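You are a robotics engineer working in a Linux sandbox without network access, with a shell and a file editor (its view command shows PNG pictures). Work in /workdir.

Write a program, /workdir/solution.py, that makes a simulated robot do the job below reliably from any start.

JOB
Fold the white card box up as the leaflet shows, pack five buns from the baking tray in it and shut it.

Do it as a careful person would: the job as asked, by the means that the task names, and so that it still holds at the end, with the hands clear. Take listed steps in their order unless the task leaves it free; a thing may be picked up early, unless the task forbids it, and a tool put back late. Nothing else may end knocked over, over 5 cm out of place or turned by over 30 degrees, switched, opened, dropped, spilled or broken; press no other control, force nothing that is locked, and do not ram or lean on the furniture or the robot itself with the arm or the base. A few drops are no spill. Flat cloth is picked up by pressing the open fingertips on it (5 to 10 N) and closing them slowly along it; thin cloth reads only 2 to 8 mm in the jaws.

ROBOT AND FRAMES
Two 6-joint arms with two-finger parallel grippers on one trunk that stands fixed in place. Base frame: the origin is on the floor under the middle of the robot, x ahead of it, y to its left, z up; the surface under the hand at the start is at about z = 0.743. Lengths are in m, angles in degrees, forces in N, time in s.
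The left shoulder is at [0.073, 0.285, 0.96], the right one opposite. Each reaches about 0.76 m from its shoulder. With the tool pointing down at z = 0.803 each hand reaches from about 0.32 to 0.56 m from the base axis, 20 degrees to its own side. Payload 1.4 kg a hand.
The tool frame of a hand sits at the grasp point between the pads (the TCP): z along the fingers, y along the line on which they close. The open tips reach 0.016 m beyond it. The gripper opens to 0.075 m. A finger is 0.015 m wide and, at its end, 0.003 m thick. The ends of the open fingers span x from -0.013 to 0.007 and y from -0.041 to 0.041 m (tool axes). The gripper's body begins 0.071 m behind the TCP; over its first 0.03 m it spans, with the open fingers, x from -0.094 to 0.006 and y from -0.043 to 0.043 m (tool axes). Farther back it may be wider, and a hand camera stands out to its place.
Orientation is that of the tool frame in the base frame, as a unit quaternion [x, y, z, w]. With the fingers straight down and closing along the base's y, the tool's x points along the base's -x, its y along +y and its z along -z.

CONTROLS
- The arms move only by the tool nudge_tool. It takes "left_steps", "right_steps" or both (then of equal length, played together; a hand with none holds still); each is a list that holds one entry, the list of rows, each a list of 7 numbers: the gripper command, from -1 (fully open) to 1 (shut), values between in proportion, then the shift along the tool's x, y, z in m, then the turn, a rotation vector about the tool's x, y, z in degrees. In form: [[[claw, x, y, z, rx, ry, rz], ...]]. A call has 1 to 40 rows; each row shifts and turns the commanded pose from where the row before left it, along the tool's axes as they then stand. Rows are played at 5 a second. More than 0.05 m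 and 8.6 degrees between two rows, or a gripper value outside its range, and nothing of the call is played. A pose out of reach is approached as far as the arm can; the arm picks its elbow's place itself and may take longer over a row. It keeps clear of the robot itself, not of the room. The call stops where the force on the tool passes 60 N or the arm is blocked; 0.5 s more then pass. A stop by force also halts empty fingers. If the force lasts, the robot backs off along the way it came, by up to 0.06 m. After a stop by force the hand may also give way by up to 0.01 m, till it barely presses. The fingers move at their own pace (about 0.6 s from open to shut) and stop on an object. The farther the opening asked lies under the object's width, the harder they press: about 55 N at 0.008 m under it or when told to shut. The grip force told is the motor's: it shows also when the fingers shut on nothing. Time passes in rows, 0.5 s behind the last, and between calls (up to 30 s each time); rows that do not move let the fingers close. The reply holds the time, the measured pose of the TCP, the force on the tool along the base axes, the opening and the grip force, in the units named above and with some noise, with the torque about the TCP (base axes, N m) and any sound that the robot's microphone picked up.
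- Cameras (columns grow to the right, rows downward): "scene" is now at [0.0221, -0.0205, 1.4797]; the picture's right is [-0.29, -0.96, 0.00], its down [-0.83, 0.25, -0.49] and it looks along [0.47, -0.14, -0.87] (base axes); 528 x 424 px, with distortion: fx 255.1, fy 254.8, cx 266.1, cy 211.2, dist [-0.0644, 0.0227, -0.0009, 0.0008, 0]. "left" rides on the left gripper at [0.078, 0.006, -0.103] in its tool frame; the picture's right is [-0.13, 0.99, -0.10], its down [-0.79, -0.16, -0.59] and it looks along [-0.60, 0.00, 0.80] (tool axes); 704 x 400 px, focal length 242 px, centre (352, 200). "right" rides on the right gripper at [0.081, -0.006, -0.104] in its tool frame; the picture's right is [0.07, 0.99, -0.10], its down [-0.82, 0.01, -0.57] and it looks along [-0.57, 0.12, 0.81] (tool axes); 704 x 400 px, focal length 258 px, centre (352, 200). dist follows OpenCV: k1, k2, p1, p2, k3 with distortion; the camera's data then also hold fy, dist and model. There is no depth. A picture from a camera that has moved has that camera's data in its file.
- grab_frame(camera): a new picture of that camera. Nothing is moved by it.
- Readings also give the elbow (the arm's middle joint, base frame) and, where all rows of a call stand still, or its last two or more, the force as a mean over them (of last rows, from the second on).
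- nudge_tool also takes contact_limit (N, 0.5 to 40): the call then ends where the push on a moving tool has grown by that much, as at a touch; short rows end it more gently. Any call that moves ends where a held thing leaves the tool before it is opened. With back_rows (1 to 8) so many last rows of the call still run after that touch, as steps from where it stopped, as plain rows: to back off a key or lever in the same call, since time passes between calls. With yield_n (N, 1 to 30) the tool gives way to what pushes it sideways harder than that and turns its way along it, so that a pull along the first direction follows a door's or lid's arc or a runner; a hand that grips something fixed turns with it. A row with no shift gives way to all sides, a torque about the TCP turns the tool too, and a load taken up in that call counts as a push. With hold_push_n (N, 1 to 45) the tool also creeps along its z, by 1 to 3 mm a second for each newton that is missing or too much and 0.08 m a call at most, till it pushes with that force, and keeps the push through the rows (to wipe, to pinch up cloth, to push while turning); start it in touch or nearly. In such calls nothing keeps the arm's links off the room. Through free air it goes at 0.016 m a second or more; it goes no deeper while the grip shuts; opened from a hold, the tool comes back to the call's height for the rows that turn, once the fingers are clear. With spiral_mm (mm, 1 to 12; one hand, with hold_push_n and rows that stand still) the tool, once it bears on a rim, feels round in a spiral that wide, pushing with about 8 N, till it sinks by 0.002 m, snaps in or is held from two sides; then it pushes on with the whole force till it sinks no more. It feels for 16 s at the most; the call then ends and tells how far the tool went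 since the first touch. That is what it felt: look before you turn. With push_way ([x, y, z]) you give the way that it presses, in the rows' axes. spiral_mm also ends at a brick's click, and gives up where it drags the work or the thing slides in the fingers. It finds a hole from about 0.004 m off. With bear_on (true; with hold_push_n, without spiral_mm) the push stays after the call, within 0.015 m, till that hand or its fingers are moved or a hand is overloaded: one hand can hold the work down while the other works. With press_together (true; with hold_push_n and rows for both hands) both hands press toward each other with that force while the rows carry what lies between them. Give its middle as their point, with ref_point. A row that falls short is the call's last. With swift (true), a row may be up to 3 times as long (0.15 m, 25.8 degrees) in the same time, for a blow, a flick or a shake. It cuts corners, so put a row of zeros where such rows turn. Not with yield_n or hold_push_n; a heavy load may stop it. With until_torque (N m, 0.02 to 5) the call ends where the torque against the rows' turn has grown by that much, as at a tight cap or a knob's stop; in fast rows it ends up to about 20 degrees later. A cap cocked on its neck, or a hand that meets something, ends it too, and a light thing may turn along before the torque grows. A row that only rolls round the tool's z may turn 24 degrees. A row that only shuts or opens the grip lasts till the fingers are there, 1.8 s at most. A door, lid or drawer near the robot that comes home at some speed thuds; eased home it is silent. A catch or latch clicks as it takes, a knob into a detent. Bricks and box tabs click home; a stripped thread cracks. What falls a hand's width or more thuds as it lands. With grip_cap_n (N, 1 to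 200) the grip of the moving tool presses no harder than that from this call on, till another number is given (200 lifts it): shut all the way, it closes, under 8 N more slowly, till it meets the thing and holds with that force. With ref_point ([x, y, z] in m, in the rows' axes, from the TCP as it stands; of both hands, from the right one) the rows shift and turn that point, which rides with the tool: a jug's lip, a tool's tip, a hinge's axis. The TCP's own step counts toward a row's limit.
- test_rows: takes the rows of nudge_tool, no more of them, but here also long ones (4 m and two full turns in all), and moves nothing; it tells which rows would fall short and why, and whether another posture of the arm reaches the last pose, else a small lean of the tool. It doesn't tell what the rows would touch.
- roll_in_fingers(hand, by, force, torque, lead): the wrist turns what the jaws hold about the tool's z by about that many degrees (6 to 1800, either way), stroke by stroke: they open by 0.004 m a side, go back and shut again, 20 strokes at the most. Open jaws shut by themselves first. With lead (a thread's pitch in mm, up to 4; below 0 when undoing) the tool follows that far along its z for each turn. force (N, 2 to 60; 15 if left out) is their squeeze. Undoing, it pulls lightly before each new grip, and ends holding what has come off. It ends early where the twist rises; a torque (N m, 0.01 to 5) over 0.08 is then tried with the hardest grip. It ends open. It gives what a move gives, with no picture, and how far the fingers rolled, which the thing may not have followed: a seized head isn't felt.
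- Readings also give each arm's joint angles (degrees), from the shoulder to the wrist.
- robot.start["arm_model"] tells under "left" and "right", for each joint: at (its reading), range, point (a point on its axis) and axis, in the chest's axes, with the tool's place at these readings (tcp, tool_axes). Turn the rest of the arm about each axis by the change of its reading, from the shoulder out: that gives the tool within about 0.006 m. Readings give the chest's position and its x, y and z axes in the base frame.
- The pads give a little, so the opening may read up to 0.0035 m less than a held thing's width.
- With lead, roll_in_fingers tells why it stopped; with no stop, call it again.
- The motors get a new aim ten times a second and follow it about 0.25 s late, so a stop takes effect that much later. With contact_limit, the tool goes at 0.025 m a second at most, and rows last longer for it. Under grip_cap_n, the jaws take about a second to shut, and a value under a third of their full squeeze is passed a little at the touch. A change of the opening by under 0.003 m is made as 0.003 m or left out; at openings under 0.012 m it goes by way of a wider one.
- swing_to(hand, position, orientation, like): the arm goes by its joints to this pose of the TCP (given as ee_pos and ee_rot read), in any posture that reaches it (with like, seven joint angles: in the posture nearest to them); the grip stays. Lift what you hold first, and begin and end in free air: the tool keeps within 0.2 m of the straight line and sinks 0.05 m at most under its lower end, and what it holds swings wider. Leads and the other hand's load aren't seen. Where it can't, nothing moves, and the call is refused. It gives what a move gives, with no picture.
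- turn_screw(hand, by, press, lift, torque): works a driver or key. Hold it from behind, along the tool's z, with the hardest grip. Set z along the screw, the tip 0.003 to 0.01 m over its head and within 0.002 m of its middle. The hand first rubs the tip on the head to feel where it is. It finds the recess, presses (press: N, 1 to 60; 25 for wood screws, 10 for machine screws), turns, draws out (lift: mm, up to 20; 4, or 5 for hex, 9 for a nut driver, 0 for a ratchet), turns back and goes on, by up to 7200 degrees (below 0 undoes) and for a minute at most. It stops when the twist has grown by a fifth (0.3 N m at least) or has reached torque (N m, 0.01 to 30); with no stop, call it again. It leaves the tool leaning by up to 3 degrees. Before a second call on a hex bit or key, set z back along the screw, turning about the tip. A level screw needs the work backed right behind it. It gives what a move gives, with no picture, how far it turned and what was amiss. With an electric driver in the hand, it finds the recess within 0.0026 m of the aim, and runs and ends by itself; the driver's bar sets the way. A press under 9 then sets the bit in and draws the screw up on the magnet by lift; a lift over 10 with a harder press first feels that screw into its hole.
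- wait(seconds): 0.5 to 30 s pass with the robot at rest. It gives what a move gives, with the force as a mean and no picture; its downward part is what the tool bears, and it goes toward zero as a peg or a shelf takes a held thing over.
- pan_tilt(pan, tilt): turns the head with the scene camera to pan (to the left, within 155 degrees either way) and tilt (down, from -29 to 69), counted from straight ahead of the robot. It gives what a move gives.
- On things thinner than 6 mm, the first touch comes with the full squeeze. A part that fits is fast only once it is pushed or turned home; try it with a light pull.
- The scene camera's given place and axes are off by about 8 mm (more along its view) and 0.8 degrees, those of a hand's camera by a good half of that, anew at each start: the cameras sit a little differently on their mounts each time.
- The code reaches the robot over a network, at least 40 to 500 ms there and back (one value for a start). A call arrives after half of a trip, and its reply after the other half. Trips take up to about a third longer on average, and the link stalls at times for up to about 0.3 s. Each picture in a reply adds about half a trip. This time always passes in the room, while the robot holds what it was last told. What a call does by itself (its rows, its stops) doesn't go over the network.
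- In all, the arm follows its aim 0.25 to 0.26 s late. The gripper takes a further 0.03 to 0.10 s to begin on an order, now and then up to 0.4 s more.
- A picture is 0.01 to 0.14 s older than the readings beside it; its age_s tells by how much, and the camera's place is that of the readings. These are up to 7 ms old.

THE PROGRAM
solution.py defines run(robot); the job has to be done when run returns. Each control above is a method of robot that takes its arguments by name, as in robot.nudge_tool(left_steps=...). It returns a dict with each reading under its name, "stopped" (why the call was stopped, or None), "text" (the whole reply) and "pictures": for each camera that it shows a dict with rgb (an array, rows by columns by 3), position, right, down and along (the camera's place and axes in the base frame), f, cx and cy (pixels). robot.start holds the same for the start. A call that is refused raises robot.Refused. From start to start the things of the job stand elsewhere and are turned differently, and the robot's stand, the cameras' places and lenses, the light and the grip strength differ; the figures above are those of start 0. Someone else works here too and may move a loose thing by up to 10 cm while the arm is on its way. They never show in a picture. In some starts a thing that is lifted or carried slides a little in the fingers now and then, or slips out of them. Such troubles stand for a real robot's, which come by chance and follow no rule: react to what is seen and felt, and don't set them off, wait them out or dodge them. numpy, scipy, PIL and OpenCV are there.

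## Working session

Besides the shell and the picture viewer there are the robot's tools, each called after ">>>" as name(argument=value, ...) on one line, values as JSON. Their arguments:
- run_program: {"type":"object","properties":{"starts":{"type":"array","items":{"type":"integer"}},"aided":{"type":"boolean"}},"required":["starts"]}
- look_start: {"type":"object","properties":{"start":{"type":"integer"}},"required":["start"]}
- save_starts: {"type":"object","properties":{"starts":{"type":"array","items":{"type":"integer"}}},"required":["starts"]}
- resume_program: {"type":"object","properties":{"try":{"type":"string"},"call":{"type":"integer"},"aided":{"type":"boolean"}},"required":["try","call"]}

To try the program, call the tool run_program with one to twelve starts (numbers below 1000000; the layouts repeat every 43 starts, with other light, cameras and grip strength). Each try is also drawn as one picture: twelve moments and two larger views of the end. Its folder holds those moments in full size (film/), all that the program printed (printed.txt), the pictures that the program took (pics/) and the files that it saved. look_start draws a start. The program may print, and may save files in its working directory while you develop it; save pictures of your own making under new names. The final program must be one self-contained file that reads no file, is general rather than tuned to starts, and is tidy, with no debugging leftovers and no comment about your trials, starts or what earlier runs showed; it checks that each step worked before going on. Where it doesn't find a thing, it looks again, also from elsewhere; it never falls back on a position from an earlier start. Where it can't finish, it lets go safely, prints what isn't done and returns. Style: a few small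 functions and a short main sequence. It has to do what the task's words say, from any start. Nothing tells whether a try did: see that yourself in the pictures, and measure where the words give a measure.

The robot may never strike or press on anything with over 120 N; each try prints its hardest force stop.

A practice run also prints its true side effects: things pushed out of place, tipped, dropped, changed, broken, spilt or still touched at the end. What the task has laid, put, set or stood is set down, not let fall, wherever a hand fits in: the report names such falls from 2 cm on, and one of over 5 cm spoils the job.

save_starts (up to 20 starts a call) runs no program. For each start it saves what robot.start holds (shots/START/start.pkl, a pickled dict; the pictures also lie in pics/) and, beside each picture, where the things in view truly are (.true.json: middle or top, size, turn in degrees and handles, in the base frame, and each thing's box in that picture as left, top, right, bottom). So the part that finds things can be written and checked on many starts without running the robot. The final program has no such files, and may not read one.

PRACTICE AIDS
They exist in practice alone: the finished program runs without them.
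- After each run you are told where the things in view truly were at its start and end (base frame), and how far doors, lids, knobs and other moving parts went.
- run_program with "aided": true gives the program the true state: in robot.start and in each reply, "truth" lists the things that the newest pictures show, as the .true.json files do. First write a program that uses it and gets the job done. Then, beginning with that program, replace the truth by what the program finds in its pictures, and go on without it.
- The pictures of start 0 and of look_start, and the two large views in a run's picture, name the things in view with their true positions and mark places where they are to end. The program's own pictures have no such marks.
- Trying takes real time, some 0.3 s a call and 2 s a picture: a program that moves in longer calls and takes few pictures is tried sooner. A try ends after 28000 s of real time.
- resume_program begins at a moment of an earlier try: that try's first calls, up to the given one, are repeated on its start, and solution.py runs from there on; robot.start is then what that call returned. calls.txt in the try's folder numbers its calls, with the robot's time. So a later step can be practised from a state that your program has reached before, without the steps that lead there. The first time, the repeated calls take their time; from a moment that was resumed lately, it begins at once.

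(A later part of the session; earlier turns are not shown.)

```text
truly, at the start (base frame, m): white card box middle [0.448, 0.194, 0.734], turned -9.0 degrees; bun middle [0.431, -0.177, 0.75], turned -90.0 degrees; white card box inside top [0.448, 0.195, 0.735], turned -9.0 degrees; bun middle [0.501, -0.066, 0.75], turned 133.0 degrees; bun middle [0.395, -0.237, 0.75], turned 120.0 degrees; bun middle [0.344, -0.173, 0.75], turned -24.0 degrees; bun middle [0.544, -0.149, 0.75], turned 126.0 degrees; baking tray middle [0.441, -0.152, 0.738], turned -60.0 degrees; white card box left front ear middle [0.313, 0.092, 0.734], turned to -0.0 degrees (shut 90.0, open 0.0); white card box wall top middle [0.423, 0.047, 0.734], turned to -0.0 degrees (shut 90.0, open 0.0); white card box inner wall middle [0.419, 0.019, 0.734], turned to 0.0 degrees (shut 90.0, open 0.0); white card box front wall middle [0.428, 0.074, 0.734], turned to -0.0 degrees (shut 90.0, open 0.0); white card box left side middle [0.333, 0.213, 0.734], turned to 0.0 degrees (shut 90.0, open 0.0); white card box right front ear middle [0.542, 0.054, 0.734], turned to -0.0 degrees (shut 90.0, open 0.0); white card box left back ear middle [0.353, 0.332, 0.734], turned to 0.0 degrees (shut 90.0, open 0.0); white card box right side middle [0.562, 0.175, 0.734], turned to 0.0 degrees (shut 90.0, open 0.0)
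truly, at the end (base frame, m): white card box middle [0.389, 0.125, 0.734], turned -9.0 degrees; bun middle [0.441, 0.183, 0.748], turned -18.0 degrees; white card box inside top [0.39, 0.127, 0.735], turned -9.0 degrees; bun middle [0.366, 0.193, 0.748], turned 71.0 degrees; bun middle [0.428, 0.078, 0.748], turned 178.0 degrees; bun middle [0.354, 0.09, 0.748], turned -175.0 degrees; white card box left back ear middle [0.34, 0.227, 0.759], turned to 90.6 degrees (shut 90.0, open 0.0); white card box back wall middle [0.404, 0.221, 0.759], turned to 88.2 degrees (shut 90.0, open 0.0); white card box left lid wing middle [0.304, 0.142, 0.76], turned to 89.3 degrees (shut 90.0, open 0.0); white card box right back ear middle [0.467, 0.208, 0.759], turned to 90.1 degrees (shut 90.0, open 0.0)
truly, parts that move: white card box left front ear turns from 90 (shut) to 0 (open) degrees: -0 at the start, -9 to 141.5 on the way, 89.6 at the end; white card box wall top turns from 90 (shut) to 0 (open) degrees: -0 at the start, -0.1 to 86.3 on the way, 84 at the end; white card box inner wall turns from 90 (shut) to 0 (open) degrees: 0 at the start, 0 to 140.2 on the way, 95.1 at the end; white card box front wall turns from 90 (shut) to 0 (open) degrees: -0 at the start, -1.8 to 92.1 on the way, 89.4 at the end; white card box left side turns from 90 (shut) to 0 (open) degrees: 0 at the start, 0 to 138.6 on the way, 89.5 at the end; white card box right front ear turns from 90 (shut) to 0 (open) degrees: -0 at the start, -8.5 to 141.2 on the way, 89.6 at the end; white card box left back ear turns from 90 (shut) to 0 (open) degrees: 0 at the start, -9 to 151.6 on the way, 90.6 at the end; white card box right side turns from 90 (shut) to 0 (open) degrees: 0 at the start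, 0 to 138.7 on the way, 89.5 at the end

start 107: the program ran to its end; ended at 1533 s after 1299 calls; force stops 0; side effects: none; picture: runs/106_start107/film.png
truly, at the start (base frame, m): white card box middle [0.466, 0.193, 0.738], turned -29.0 degrees; bun middle [0.412, -0.186, 0.754], turned 86.0 degrees; white card box inside top [0.467, 0.194, 0.74], turned -29.0 degrees; bun middle [0.538, -0.176, 0.754], turned -110.0 degrees; bun middle [0.388, -0.113, 0.754], turned 22.0 degrees; bun middle [0.468, -0.237, 0.754], turned -164.0 degrees; bun middle [0.343, -0.171, 0.754], turned 130.0 degrees; white card box left front ear middle [0.305, 0.143, 0.738], turned to -0.0 degrees (shut 90.0, open 0.0); white card box wall top middle [0.393, 0.063, 0.738], turned to -0.0 degrees (shut 90.0, open 0.0); white card box front wall middle [0.407, 0.087, 0.738], turned to -0.0 degrees (shut 90.0, open 0.0); white card box inner wall middle [0.379, 0.039, 0.738], turned to 0.0 degrees (shut 90.0, open 0.0); white card box left side middle [0.365, 0.25, 0.738], turned to 0.0 degrees (shut 90.0, open 0.0); white card box right front ear middle [0.507, 0.029, 0.738], turned to -0.0 degrees (shut 90.0, open 0.0); baking tray middle [0.43, -0.175, 0.742], turned -124.0 degrees; white card box right side middle [0.568, 0.135, 0.738], turned to 0.0 degrees (shut 90.0, open 0.0); white card box left back ear middle [0.425, 0.355, 0.738], turned to 0.0 degrees (shut 90.0, open 0.0)
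truly, at the end (base frame, m): white card box middle [0.391, 0.129, 0.738], turned -6.0 degrees; bun middle [0.435, 0.186, 0.752], turned 124.0 degrees; white card box inside top [0.391, 0.13, 0.74], turned -6.0 degrees; bun middle [0.361, 0.191, 0.752], turned 82.0 degrees; white card box left back ear middle [0.337, 0.228, 0.763], turned to 90.3 degrees (shut 90.0, open 0.0); white card box back wall middle [0.401, 0.225, 0.763], turned to 88.1 degrees (shut 90.0, open 0.0); white card box right back ear middle [0.464, 0.214, 0.763], turned to 90.3 degrees (shut 90.0, open 0.0); white card box left lid wing middle [0.305, 0.142, 0.764], turned to 92.2 degrees (shut 90.0, open 0.0); white card box left side middle [0.299, 0.138, 0.763], turned to 89.5 degrees (shut 90.0, open 0.0); white card box lid middle [0.391, 0.135, 0.784], turned to 94.0 degrees (shut 90.0, open 0.0); baking tray middle [0.43, -0.175, 0.742], turned -124.0 degrees
truly, parts that move: white card box left front ear turns from 90 (shut) to 0 (open) degrees: -0 at the start, -19.6 to 141.4 on the way, 89.6 at the end; white card box wall top turns from 90 (shut) to 0 (open) degrees: -0 at the start, -0.1 to 84.3 on the way, 82.1 at the end; white card box front wall turns from 90 (shut) to 0 (open) degrees: -0 at the start, -3.3 to 90.6 on the way, 89.5 at the end; white card box inner wall turns from 90 (shut) to 0 (open) degrees: 0 at the start, 0 to 146.9 on the way, 97 at the end; white card box left side turns from 90 (shut) to 0 (open) degrees: 0 at the start, 0 to 143.3 on the way, 89.5 at the end; white card box right front ear turns from 90 (shut) to 0 (open) degrees: -0 at the start, -16.4 to 140.9 on the way, 89.6 at the end; white card box right side turns from 90 (shut) to 0 (open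) degrees: 0 at the start, 0 to 142.1 on the way, 89.5 at the end; white card box left back ear turns from 90 (shut) to 0 (open) degrees: 0 at the start, -19.5 to 151.5 on the way, 90.3 at the end

start 108: the program ran to its end; ended at 2013 s after 1264 calls; force stops 0; side effects: concha broken; picture: runs/106_start108/film.png
truly, at the start (base frame, m): white card box middle [0.502, 0.28, 0.732], turned 21.0 degrees; bun middle [0.472, -0.116, 0.748], turned 157.0 degrees; white card box inside top [0.501, 0.281, 0.734], turned 21.0 degrees; bun middle [0.389, -0.035, 0.748], turned -96.0 degrees; bun middle [0.536, -0.122, 0.748], turned -82.0 degrees; bun middle [0.506, -0.18, 0.748], turned -122.0 degrees; bun middle [0.365, -0.123, 0.748], turned 129.0 degrees; white card box left side middle [0.393, 0.239, 0.732], turned to 0.0 degrees (shut 90.0, open 0.0); white card box left front ear middle [0.436, 0.124, 0.732], turned to -0.0 degrees (shut 90.0, open 0.0); white card box left back ear middle [0.35, 0.352, 0.732], turned to 0.0 degrees (shut 90.0, open 0.0); white card box front wall middle [0.545, 0.166, 0.732], turned to -0.0 degrees (shut 90.0, open 0.0); white card box wall top middle [0.554, 0.14, 0.732], turned to -0.0 degrees (shut 90.0, open 0.0); white card box inner wall middle [0.564, 0.115, 0.732], turned to 0.0 degrees (shut 90.0, open 0.0); white card box back wall middle [0.459, 0.393, 0.732], turned to -0.0 degrees (shut 90.0, open 0.0); white card box left lid wing middle [0.317, 0.467, 0.732], turned to 0.0 degrees (shut 90.0, open 0.0); baking tray middle [0.458, -0.12, 0.735], turned -115.0 degrees
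truly, at the end (base frame, m): white card box middle [0.388, 0.146, 0.732], turned -9.0 degrees; bun middle [0.433, 0.2, 0.747], turned 108.0 degrees; white card box inside top [0.388, 0.148, 0.734], turned -9.0 degrees; bun middle [0.36, 0.214, 0.747], turned -172.0 degrees; bun middle [0.388, 0.159, 0.747], turned -99.0 degrees; bun middle [0.346, 0.113, 0.747], turned -8.0 degrees; white card box left back ear middle [0.338, 0.248, 0.757], turned to 89.4 degrees (shut 90.0, open 0.0); white card box back wall middle [0.402, 0.243, 0.757], turned to 87.7 degrees (shut 90.0, open 0.0); white card box left lid wing middle [0.303, 0.163, 0.758], turned to 91.8 degrees (shut 90.0, open 0.0); white card box left side middle [0.297, 0.16, 0.757], turned to 89.6 degrees (shut 90.0, open 0.0); white card box right back ear middle [0.465, 0.229, 0.757], turned to 89.4 degrees (shut 90.0, open 0.0); white card box lid middle [0.389, 0.153, 0.778], turned to 94.3 degrees (shut 90.0, open 0.0)
truly, parts that move: white card box left side turns from 90 (shut) to 0 (open) degrees: 0 at the start, 0 to 144 on the way, 89.6 at the end; white card box left front ear turns from 90 (shut) to 0 (open) degrees: -0 at the start, -21.6 to 141.5 on the way, 89.6 at the end; white card box left back ear turns from 90 (shut) to 0 (open) degrees: 0 at the start, -21.6 to 152 on the way, 89.4 at the end; white card box front wall turns from 90 (shut) to 0 (open) degrees: -0 at the start, -2 to 90.7 on the way, 89.5 at the end; white card box wall top turns from 90 (shut) to 0 (open) degrees: -0 at the start, -0.1 to 84.4 on the way, 83.2 at the end; white card box inner wall turns from 90 (shut) to 0 (open) degrees: 0 at the start, 0 to 126.2 on the way, 95.9 at the end; white card box back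 wall turns from 90 (shut) to 0 (open) degrees: -0 at the start, -0.9 to 90.5 on the way, 87.7 at the end; white card box left lid wing turns from 90 (shut) to 0 (open) degrees: 0 at the start, 0 to 161.9 on the way, 91.8 at the end

start 109: the program ran to its end; ended at 1723 s after 1251 calls; force stops 1, the hardest at 60 N; side effects: none; picture: runs/106_start109/film.png
truly, at the start (base frame, m): white card box middle [0.41, 0.1, 0.749], turned 1.0 degrees; bun middle [0.345, -0.256, 0.765], turned -56.0 degrees; white card box inside top [0.41, 0.102, 0.751], turned 1.0 degrees; bun middle [0.512, -0.175, 0.765], turned 113.0 degrees; bun middle [0.336, -0.174, 0.765], turned -2.0 degrees; bun middle [0.427, -0.219, 0.765], turned 45.0 degrees; bun middle [0.527, -0.252, 0.765], turned 89.0 degrees; white card box left front ear middle [0.295, -0.023, 0.749], turned to -0.0 degrees (shut 90.0, open 0.0); white card box left side middle [0.294, 0.099, 0.749], turned to 0.0 degrees (shut 90.0, open 0.0); baking tray middle [0.438, -0.225, 0.753], turned -89.0 degrees; white card box front wall middle [0.411, -0.021, 0.749], turned to -0.0 degrees (shut 90.0, open 0.0); white card box wall top middle [0.411, -0.049, 0.749], turned to -0.0 degrees (shut 90.0, open 0.0); white card box inner wall middle [0.412, -0.076, 0.749], turned to 0.0 degrees (shut 90.0, open 0.0); white card box left back ear middle [0.293, 0.22, 0.749], turned to 0.0 degrees (shut 90.0, open 0.0); white card box back wall middle [0.409, 0.222, 0.749], turned to -0.0 degrees (shut 90.0, open 0.0); white card box right front ear middle [0.527, -0.021, 0.749], turned to -0.0 degrees (shut 90.0, open 0.0)
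truly, at the end (base frame, m): white card box middle [0.39, 0.133, 0.749], turned -8.0 degrees; bun middle [0.437, 0.185, 0.764], turned -129.0 degrees; white card box inside top [0.39, 0.134, 0.751], turned -8.0 degrees; bun middle [0.364, 0.198, 0.764], turned -54.0 degrees; bun middle [0.423, 0.084, 0.764], turned -141.0 degrees; white card box left back ear middle [0.339, 0.234, 0.774], turned to 89.4 degrees (shut 90.0, open 0.0); white card box back wall middle [0.404, 0.229, 0.774], turned to 87.6 degrees (shut 90.0, open 0.0); baking tray middle [0.438, -0.225, 0.753], turned -89.0 degrees; white card box left lid wing middle [0.304, 0.149, 0.776], turned to 90.3 degrees (shut 90.0, open 0.0); white card box right back ear middle [0.466, 0.216, 0.774], turned to 89.4 degrees (shut 90.0, open 0.0); white card box left side middle [0.299, 0.146, 0.774], turned to 89.6 degrees (shut 90.0, open 0.0); white card box lid middle [0.391, 0.14, 0.795], turned to 94.5 degrees (shut 90.0, open 0.0)
truly, parts that move: white card box left front ear turns from 90 (shut) to 0 (open) degrees: -0 at the start, -24.9 to 140.5 on the way, 89.6 at the end; white card box left side turns from 90 (shut) to 0 (open) degrees: 0 at the start, 0 to 145.2 on the way, 89.6 at the end; white card box front wall turns from 90 (shut) to 0 (open) degrees: -0 at the start, -2.6 to 90.6 on the way, 89.5 at the end; white card box wall top turns from 90 (shut) to 0 (open) degrees: -0 at the start, -0.1 to 83.7 on the way, 81.8 at the end; white card box inner wall turns from 90 (shut) to 0 (open) degrees: 0 at the start, 0 to 141.6 on the way, 97.3 at the end; white card box left back ear turns from 90 (shut) to 0 (open) degrees: 0 at the start, -24.8 to 151.7 on the way, 89.4 at the end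; white card box back wall turns from 90 (shut) to 0 (open) degrees: -0 at the start, -0.6 to 90.5 on the way, 87.6 at the end; white card box right front ear turns from 90 (shut) to 0 (open) degrees: -0 at the start, -24.2 to 140.9 on the way, 89.6 at the end

start 110: the program ran to its end; ended at 1568 s after 1317 calls; force stops 0; side effects: none; picture: runs/106_start110/film.png
truly, at the start (base frame, m): white card box middle [0.464, 0.272, 0.737], turned 21.0 degrees; bun middle [0.553, -0.184, 0.753], turned -172.0 degrees; white card box inside top [0.463, 0.274, 0.739], turned 21.0 degrees; bun middle [0.358, -0.111, 0.753], turned -154.0 degrees; bun middle [0.354, -0.21, 0.753], turned 40.0 degrees; bun middle [0.533, -0.096, 0.753], turned 47.0 degrees; bun middle [0.417, -0.148, 0.753], turned -112.0 degrees; white card box left front ear middle [0.398, 0.117, 0.737], turned to -0.0 degrees (shut 90.0, open 0.0); white card box left side middle [0.355, 0.231, 0.737], turned to 0.0 degrees (shut 90.0, open 0.0); baking tray middle [0.443, -0.153, 0.741], turned 93.0 degrees; white card box front wall middle [0.506, 0.159, 0.737], turned to -0.0 degrees (shut 90.0, open 0.0); white card box wall top middle [0.516, 0.133, 0.737], turned to -0.0 degrees (shut 90.0, open 0.0); white card box left back ear middle [0.312, 0.344, 0.737], turned to 0.0 degrees (shut 90.0, open 0.0); white card box inner wall middle [0.526, 0.107, 0.737], turned to 0.0 degrees (shut 90.0, open 0.0); white card box back wall middle [0.421, 0.386, 0.737], turned to -0.0 degrees (shut 90.0, open 0.0); white card box right front ear middle [0.615, 0.199, 0.737], turned to -0.0 degrees (shut 90.0, open 0.0)
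truly, at the end (base frame, m): white card box middle [0.385, 0.137, 0.737], turned -8.0 degrees; bun middle [0.428, 0.188, 0.752], turned 8.0 degrees; white card box inside top [0.386, 0.139, 0.739], turned -8.0 degrees; bun middle [0.36, 0.207, 0.752], turned 178.0 degrees; bun middle [0.419, 0.085, 0.752], turned -88.0 degrees; bun middle [0.342, 0.097, 0.752], turned 107.0 degrees; white card box left back ear middle [0.335, 0.239, 0.762], turned to 89.4 degrees (shut 90.0, open 0.0); white card box back wall middle [0.399, 0.234, 0.762], turned to 87.6 degrees (shut 90.0, open 0.0); white card box left lid wing middle [0.301, 0.154, 0.764], turned to 92.8 degrees (shut 90.0, open 0.0); white card box right back ear middle [0.462, 0.22, 0.762], turned to 89.4 degrees (shut 90.0, open 0.0); white card box left side middle [0.295, 0.15, 0.762], turned to 89.6 degrees (shut 90.0, open 0.0); white card box lid middle [0.386, 0.144, 0.783], turned to 94.5 degrees (shut 90.0, open 0.0)
truly, parts that move: white card box left front ear turns from 90 (shut) to 0 (open) degrees: -0 at the start, -21.9 to 141.9 on the way, 89.6 at the end; white card box left side turns from 90 (shut) to 0 (open) degrees: 0 at the start, 0 to 144.2 on the way, 89.6 at the end; white card box front wall turns from 90 (shut) to 0 (open) degrees: -0 at the start, -2.3 to 90.7 on the way, 89.4 at the end; white card box wall top turns from 90 (shut) to 0 (open) degrees: -0 at the start, -0.1 to 87.1 on the way, 85.3 at the end; white card box left back ear turns from 90 (shut) to 0 (open) degrees: 0 at the start, -21.9 to 151.3 on the way, 89.4 at the end; white card box inner wall turns from 90 (shut) to 0 (open) degrees: 0 at the start, 0 to 142.2 on the way, 93.8 at the end; white card box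 back wall turns from 90 (shut) to 0 (open) degrees: -0 at the start, -0.4 to 90.5 on the way, 87.6 at the end; white card box right front ear turns from 90 (shut) to 0 (open) degrees: -0 at the start, -15.7 to 141.1 on the way, 89.6 at the end

start 111: the program ran to its end; ended at 2278 s after 1818 calls; force stops 0; side effects: none; picture: runs/106_start111/film.png
truly, at the start (base frame, m): white card box middle [0.469, 0.213, 0.737], turned 12.0 degrees; bun middle [0.488, -0.196, 0.753], turned -39.0 degrees; white card box inside top [0.468, 0.215, 0.739], turned 12.0 degrees; bun middle [0.561, -0.219, 0.753], turned -153.0 degrees; bun middle [0.4, -0.174, 0.753], turned 78.0 degrees; bun middle [0.569, -0.148, 0.753], turned -75.0 degrees; bun middle [0.433, -0.1, 0.753], turned -41.0 degrees; white card box left side middle [0.355, 0.189, 0.737], turned to 0.0 degrees (shut 90.0, open 0.0); white card box left front ear middle [0.381, 0.069, 0.737], turned to -0.0 degrees (shut 90.0, open 0.0); white card box left back ear middle [0.33, 0.307, 0.737], turned to 0.0 degrees (shut 90.0, open 0.0); white card box front wall middle [0.494, 0.094, 0.737], turned to -0.0 degrees (shut 90.0, open 0.0); baking tray middle [0.496, -0.169, 0.741], turned -106.0 degrees; white card box wall top middle [0.5, 0.067, 0.737], turned to -0.0 degrees (shut 90.0, open 0.0); white card box back wall middle [0.443, 0.332, 0.737], turned to -0.0 degrees (shut 90.0, open 0.0); white card box inner wall middle [0.506, 0.04, 0.737], turned to 0.0 degrees (shut 90.0, open 0.0); white card box right side middle [0.582, 0.237, 0.737], turned to 0.0 degrees (shut 90.0, open 0.0)
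truly, at the end (base frame, m): white card box middle [0.41, 0.138, 0.737], turned -18.0 degrees; bun middle [0.462, 0.176, 0.752], turned 35.0 degrees; white card box inside top [0.41, 0.14, 0.739], turned -18.0 degrees; bun middle [0.399, 0.205, 0.752], turned -105.0 degrees; bun middle [0.363, 0.108, 0.752], turned -20.0 degrees; white card box left lid wing middle [0.353, 0.245, 0.863], turned to 89.6 degrees (shut 90.0, open 0.0); white card box lid middle [0.442, 0.236, 0.865], turned to 52.8 degrees (shut 90.0, open 0.0); white card box left back ear middle [0.378, 0.248, 0.762], turned to 86.9 degrees (shut 90.0, open 0.0); white card box back wall middle [0.444, 0.244, 0.757], turned to 52.0 degrees (shut 90.0, open 0.0); white card box left side middle [0.322, 0.167, 0.762], turned to 89.3 degrees (shut 90.0, open 0.0); white card box right lid wing middle [0.519, 0.191, 0.863], turned to 88.3 degrees (shut 90.0, open 0.0); white card box right back ear middle [0.5, 0.208, 0.762], turned to 87.4 degrees (shut 90.0, open 0.0)
truly, parts that move: white card box left side turns from 90 (shut) to 0 (open) degrees: 0 at the start, 0 to 142 on the way, 89.3 at the end; white card box left front ear turns from 90 (shut) to 0 (open) degrees: -0 at the start, -16.6 to 141.7 on the way, 89.6 at the end; white card box left back ear turns from 90 (shut) to 0 (open) degrees: 0 at the start, -16.6 to 151 on the way, 86.9 at the end; white card box front wall turns from 90 (shut) to 0 (open) degrees: -0 at the start, -2.2 to 90.7 on the way, 89.5 at the end; white card box wall top turns from 90 (shut) to 0 (open) degrees: -0 at the start, -0.1 to 84.5 on the way, 82.4 at the end; white card box back wall turns from 90 (shut) to 0 (open) degrees: -0 at the start, -0.7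 to 90.5 on the way, 52 at the end; white card box inner wall turns from 90 (shut) to 0 (open) degrees: 0 at the start, 0 to 141.7 on the way, 96.7 at the end; white card box right side turns from 90 (shut) to 0 (open) degrees: 0 at the start, 0 to 139.9 on the way, 89 at the end
Trying to shut the lid: the lid sprang open.
Trying to shut the lid: the lid sprang open.
Trying to shut the lid: the lid sprang open.
```

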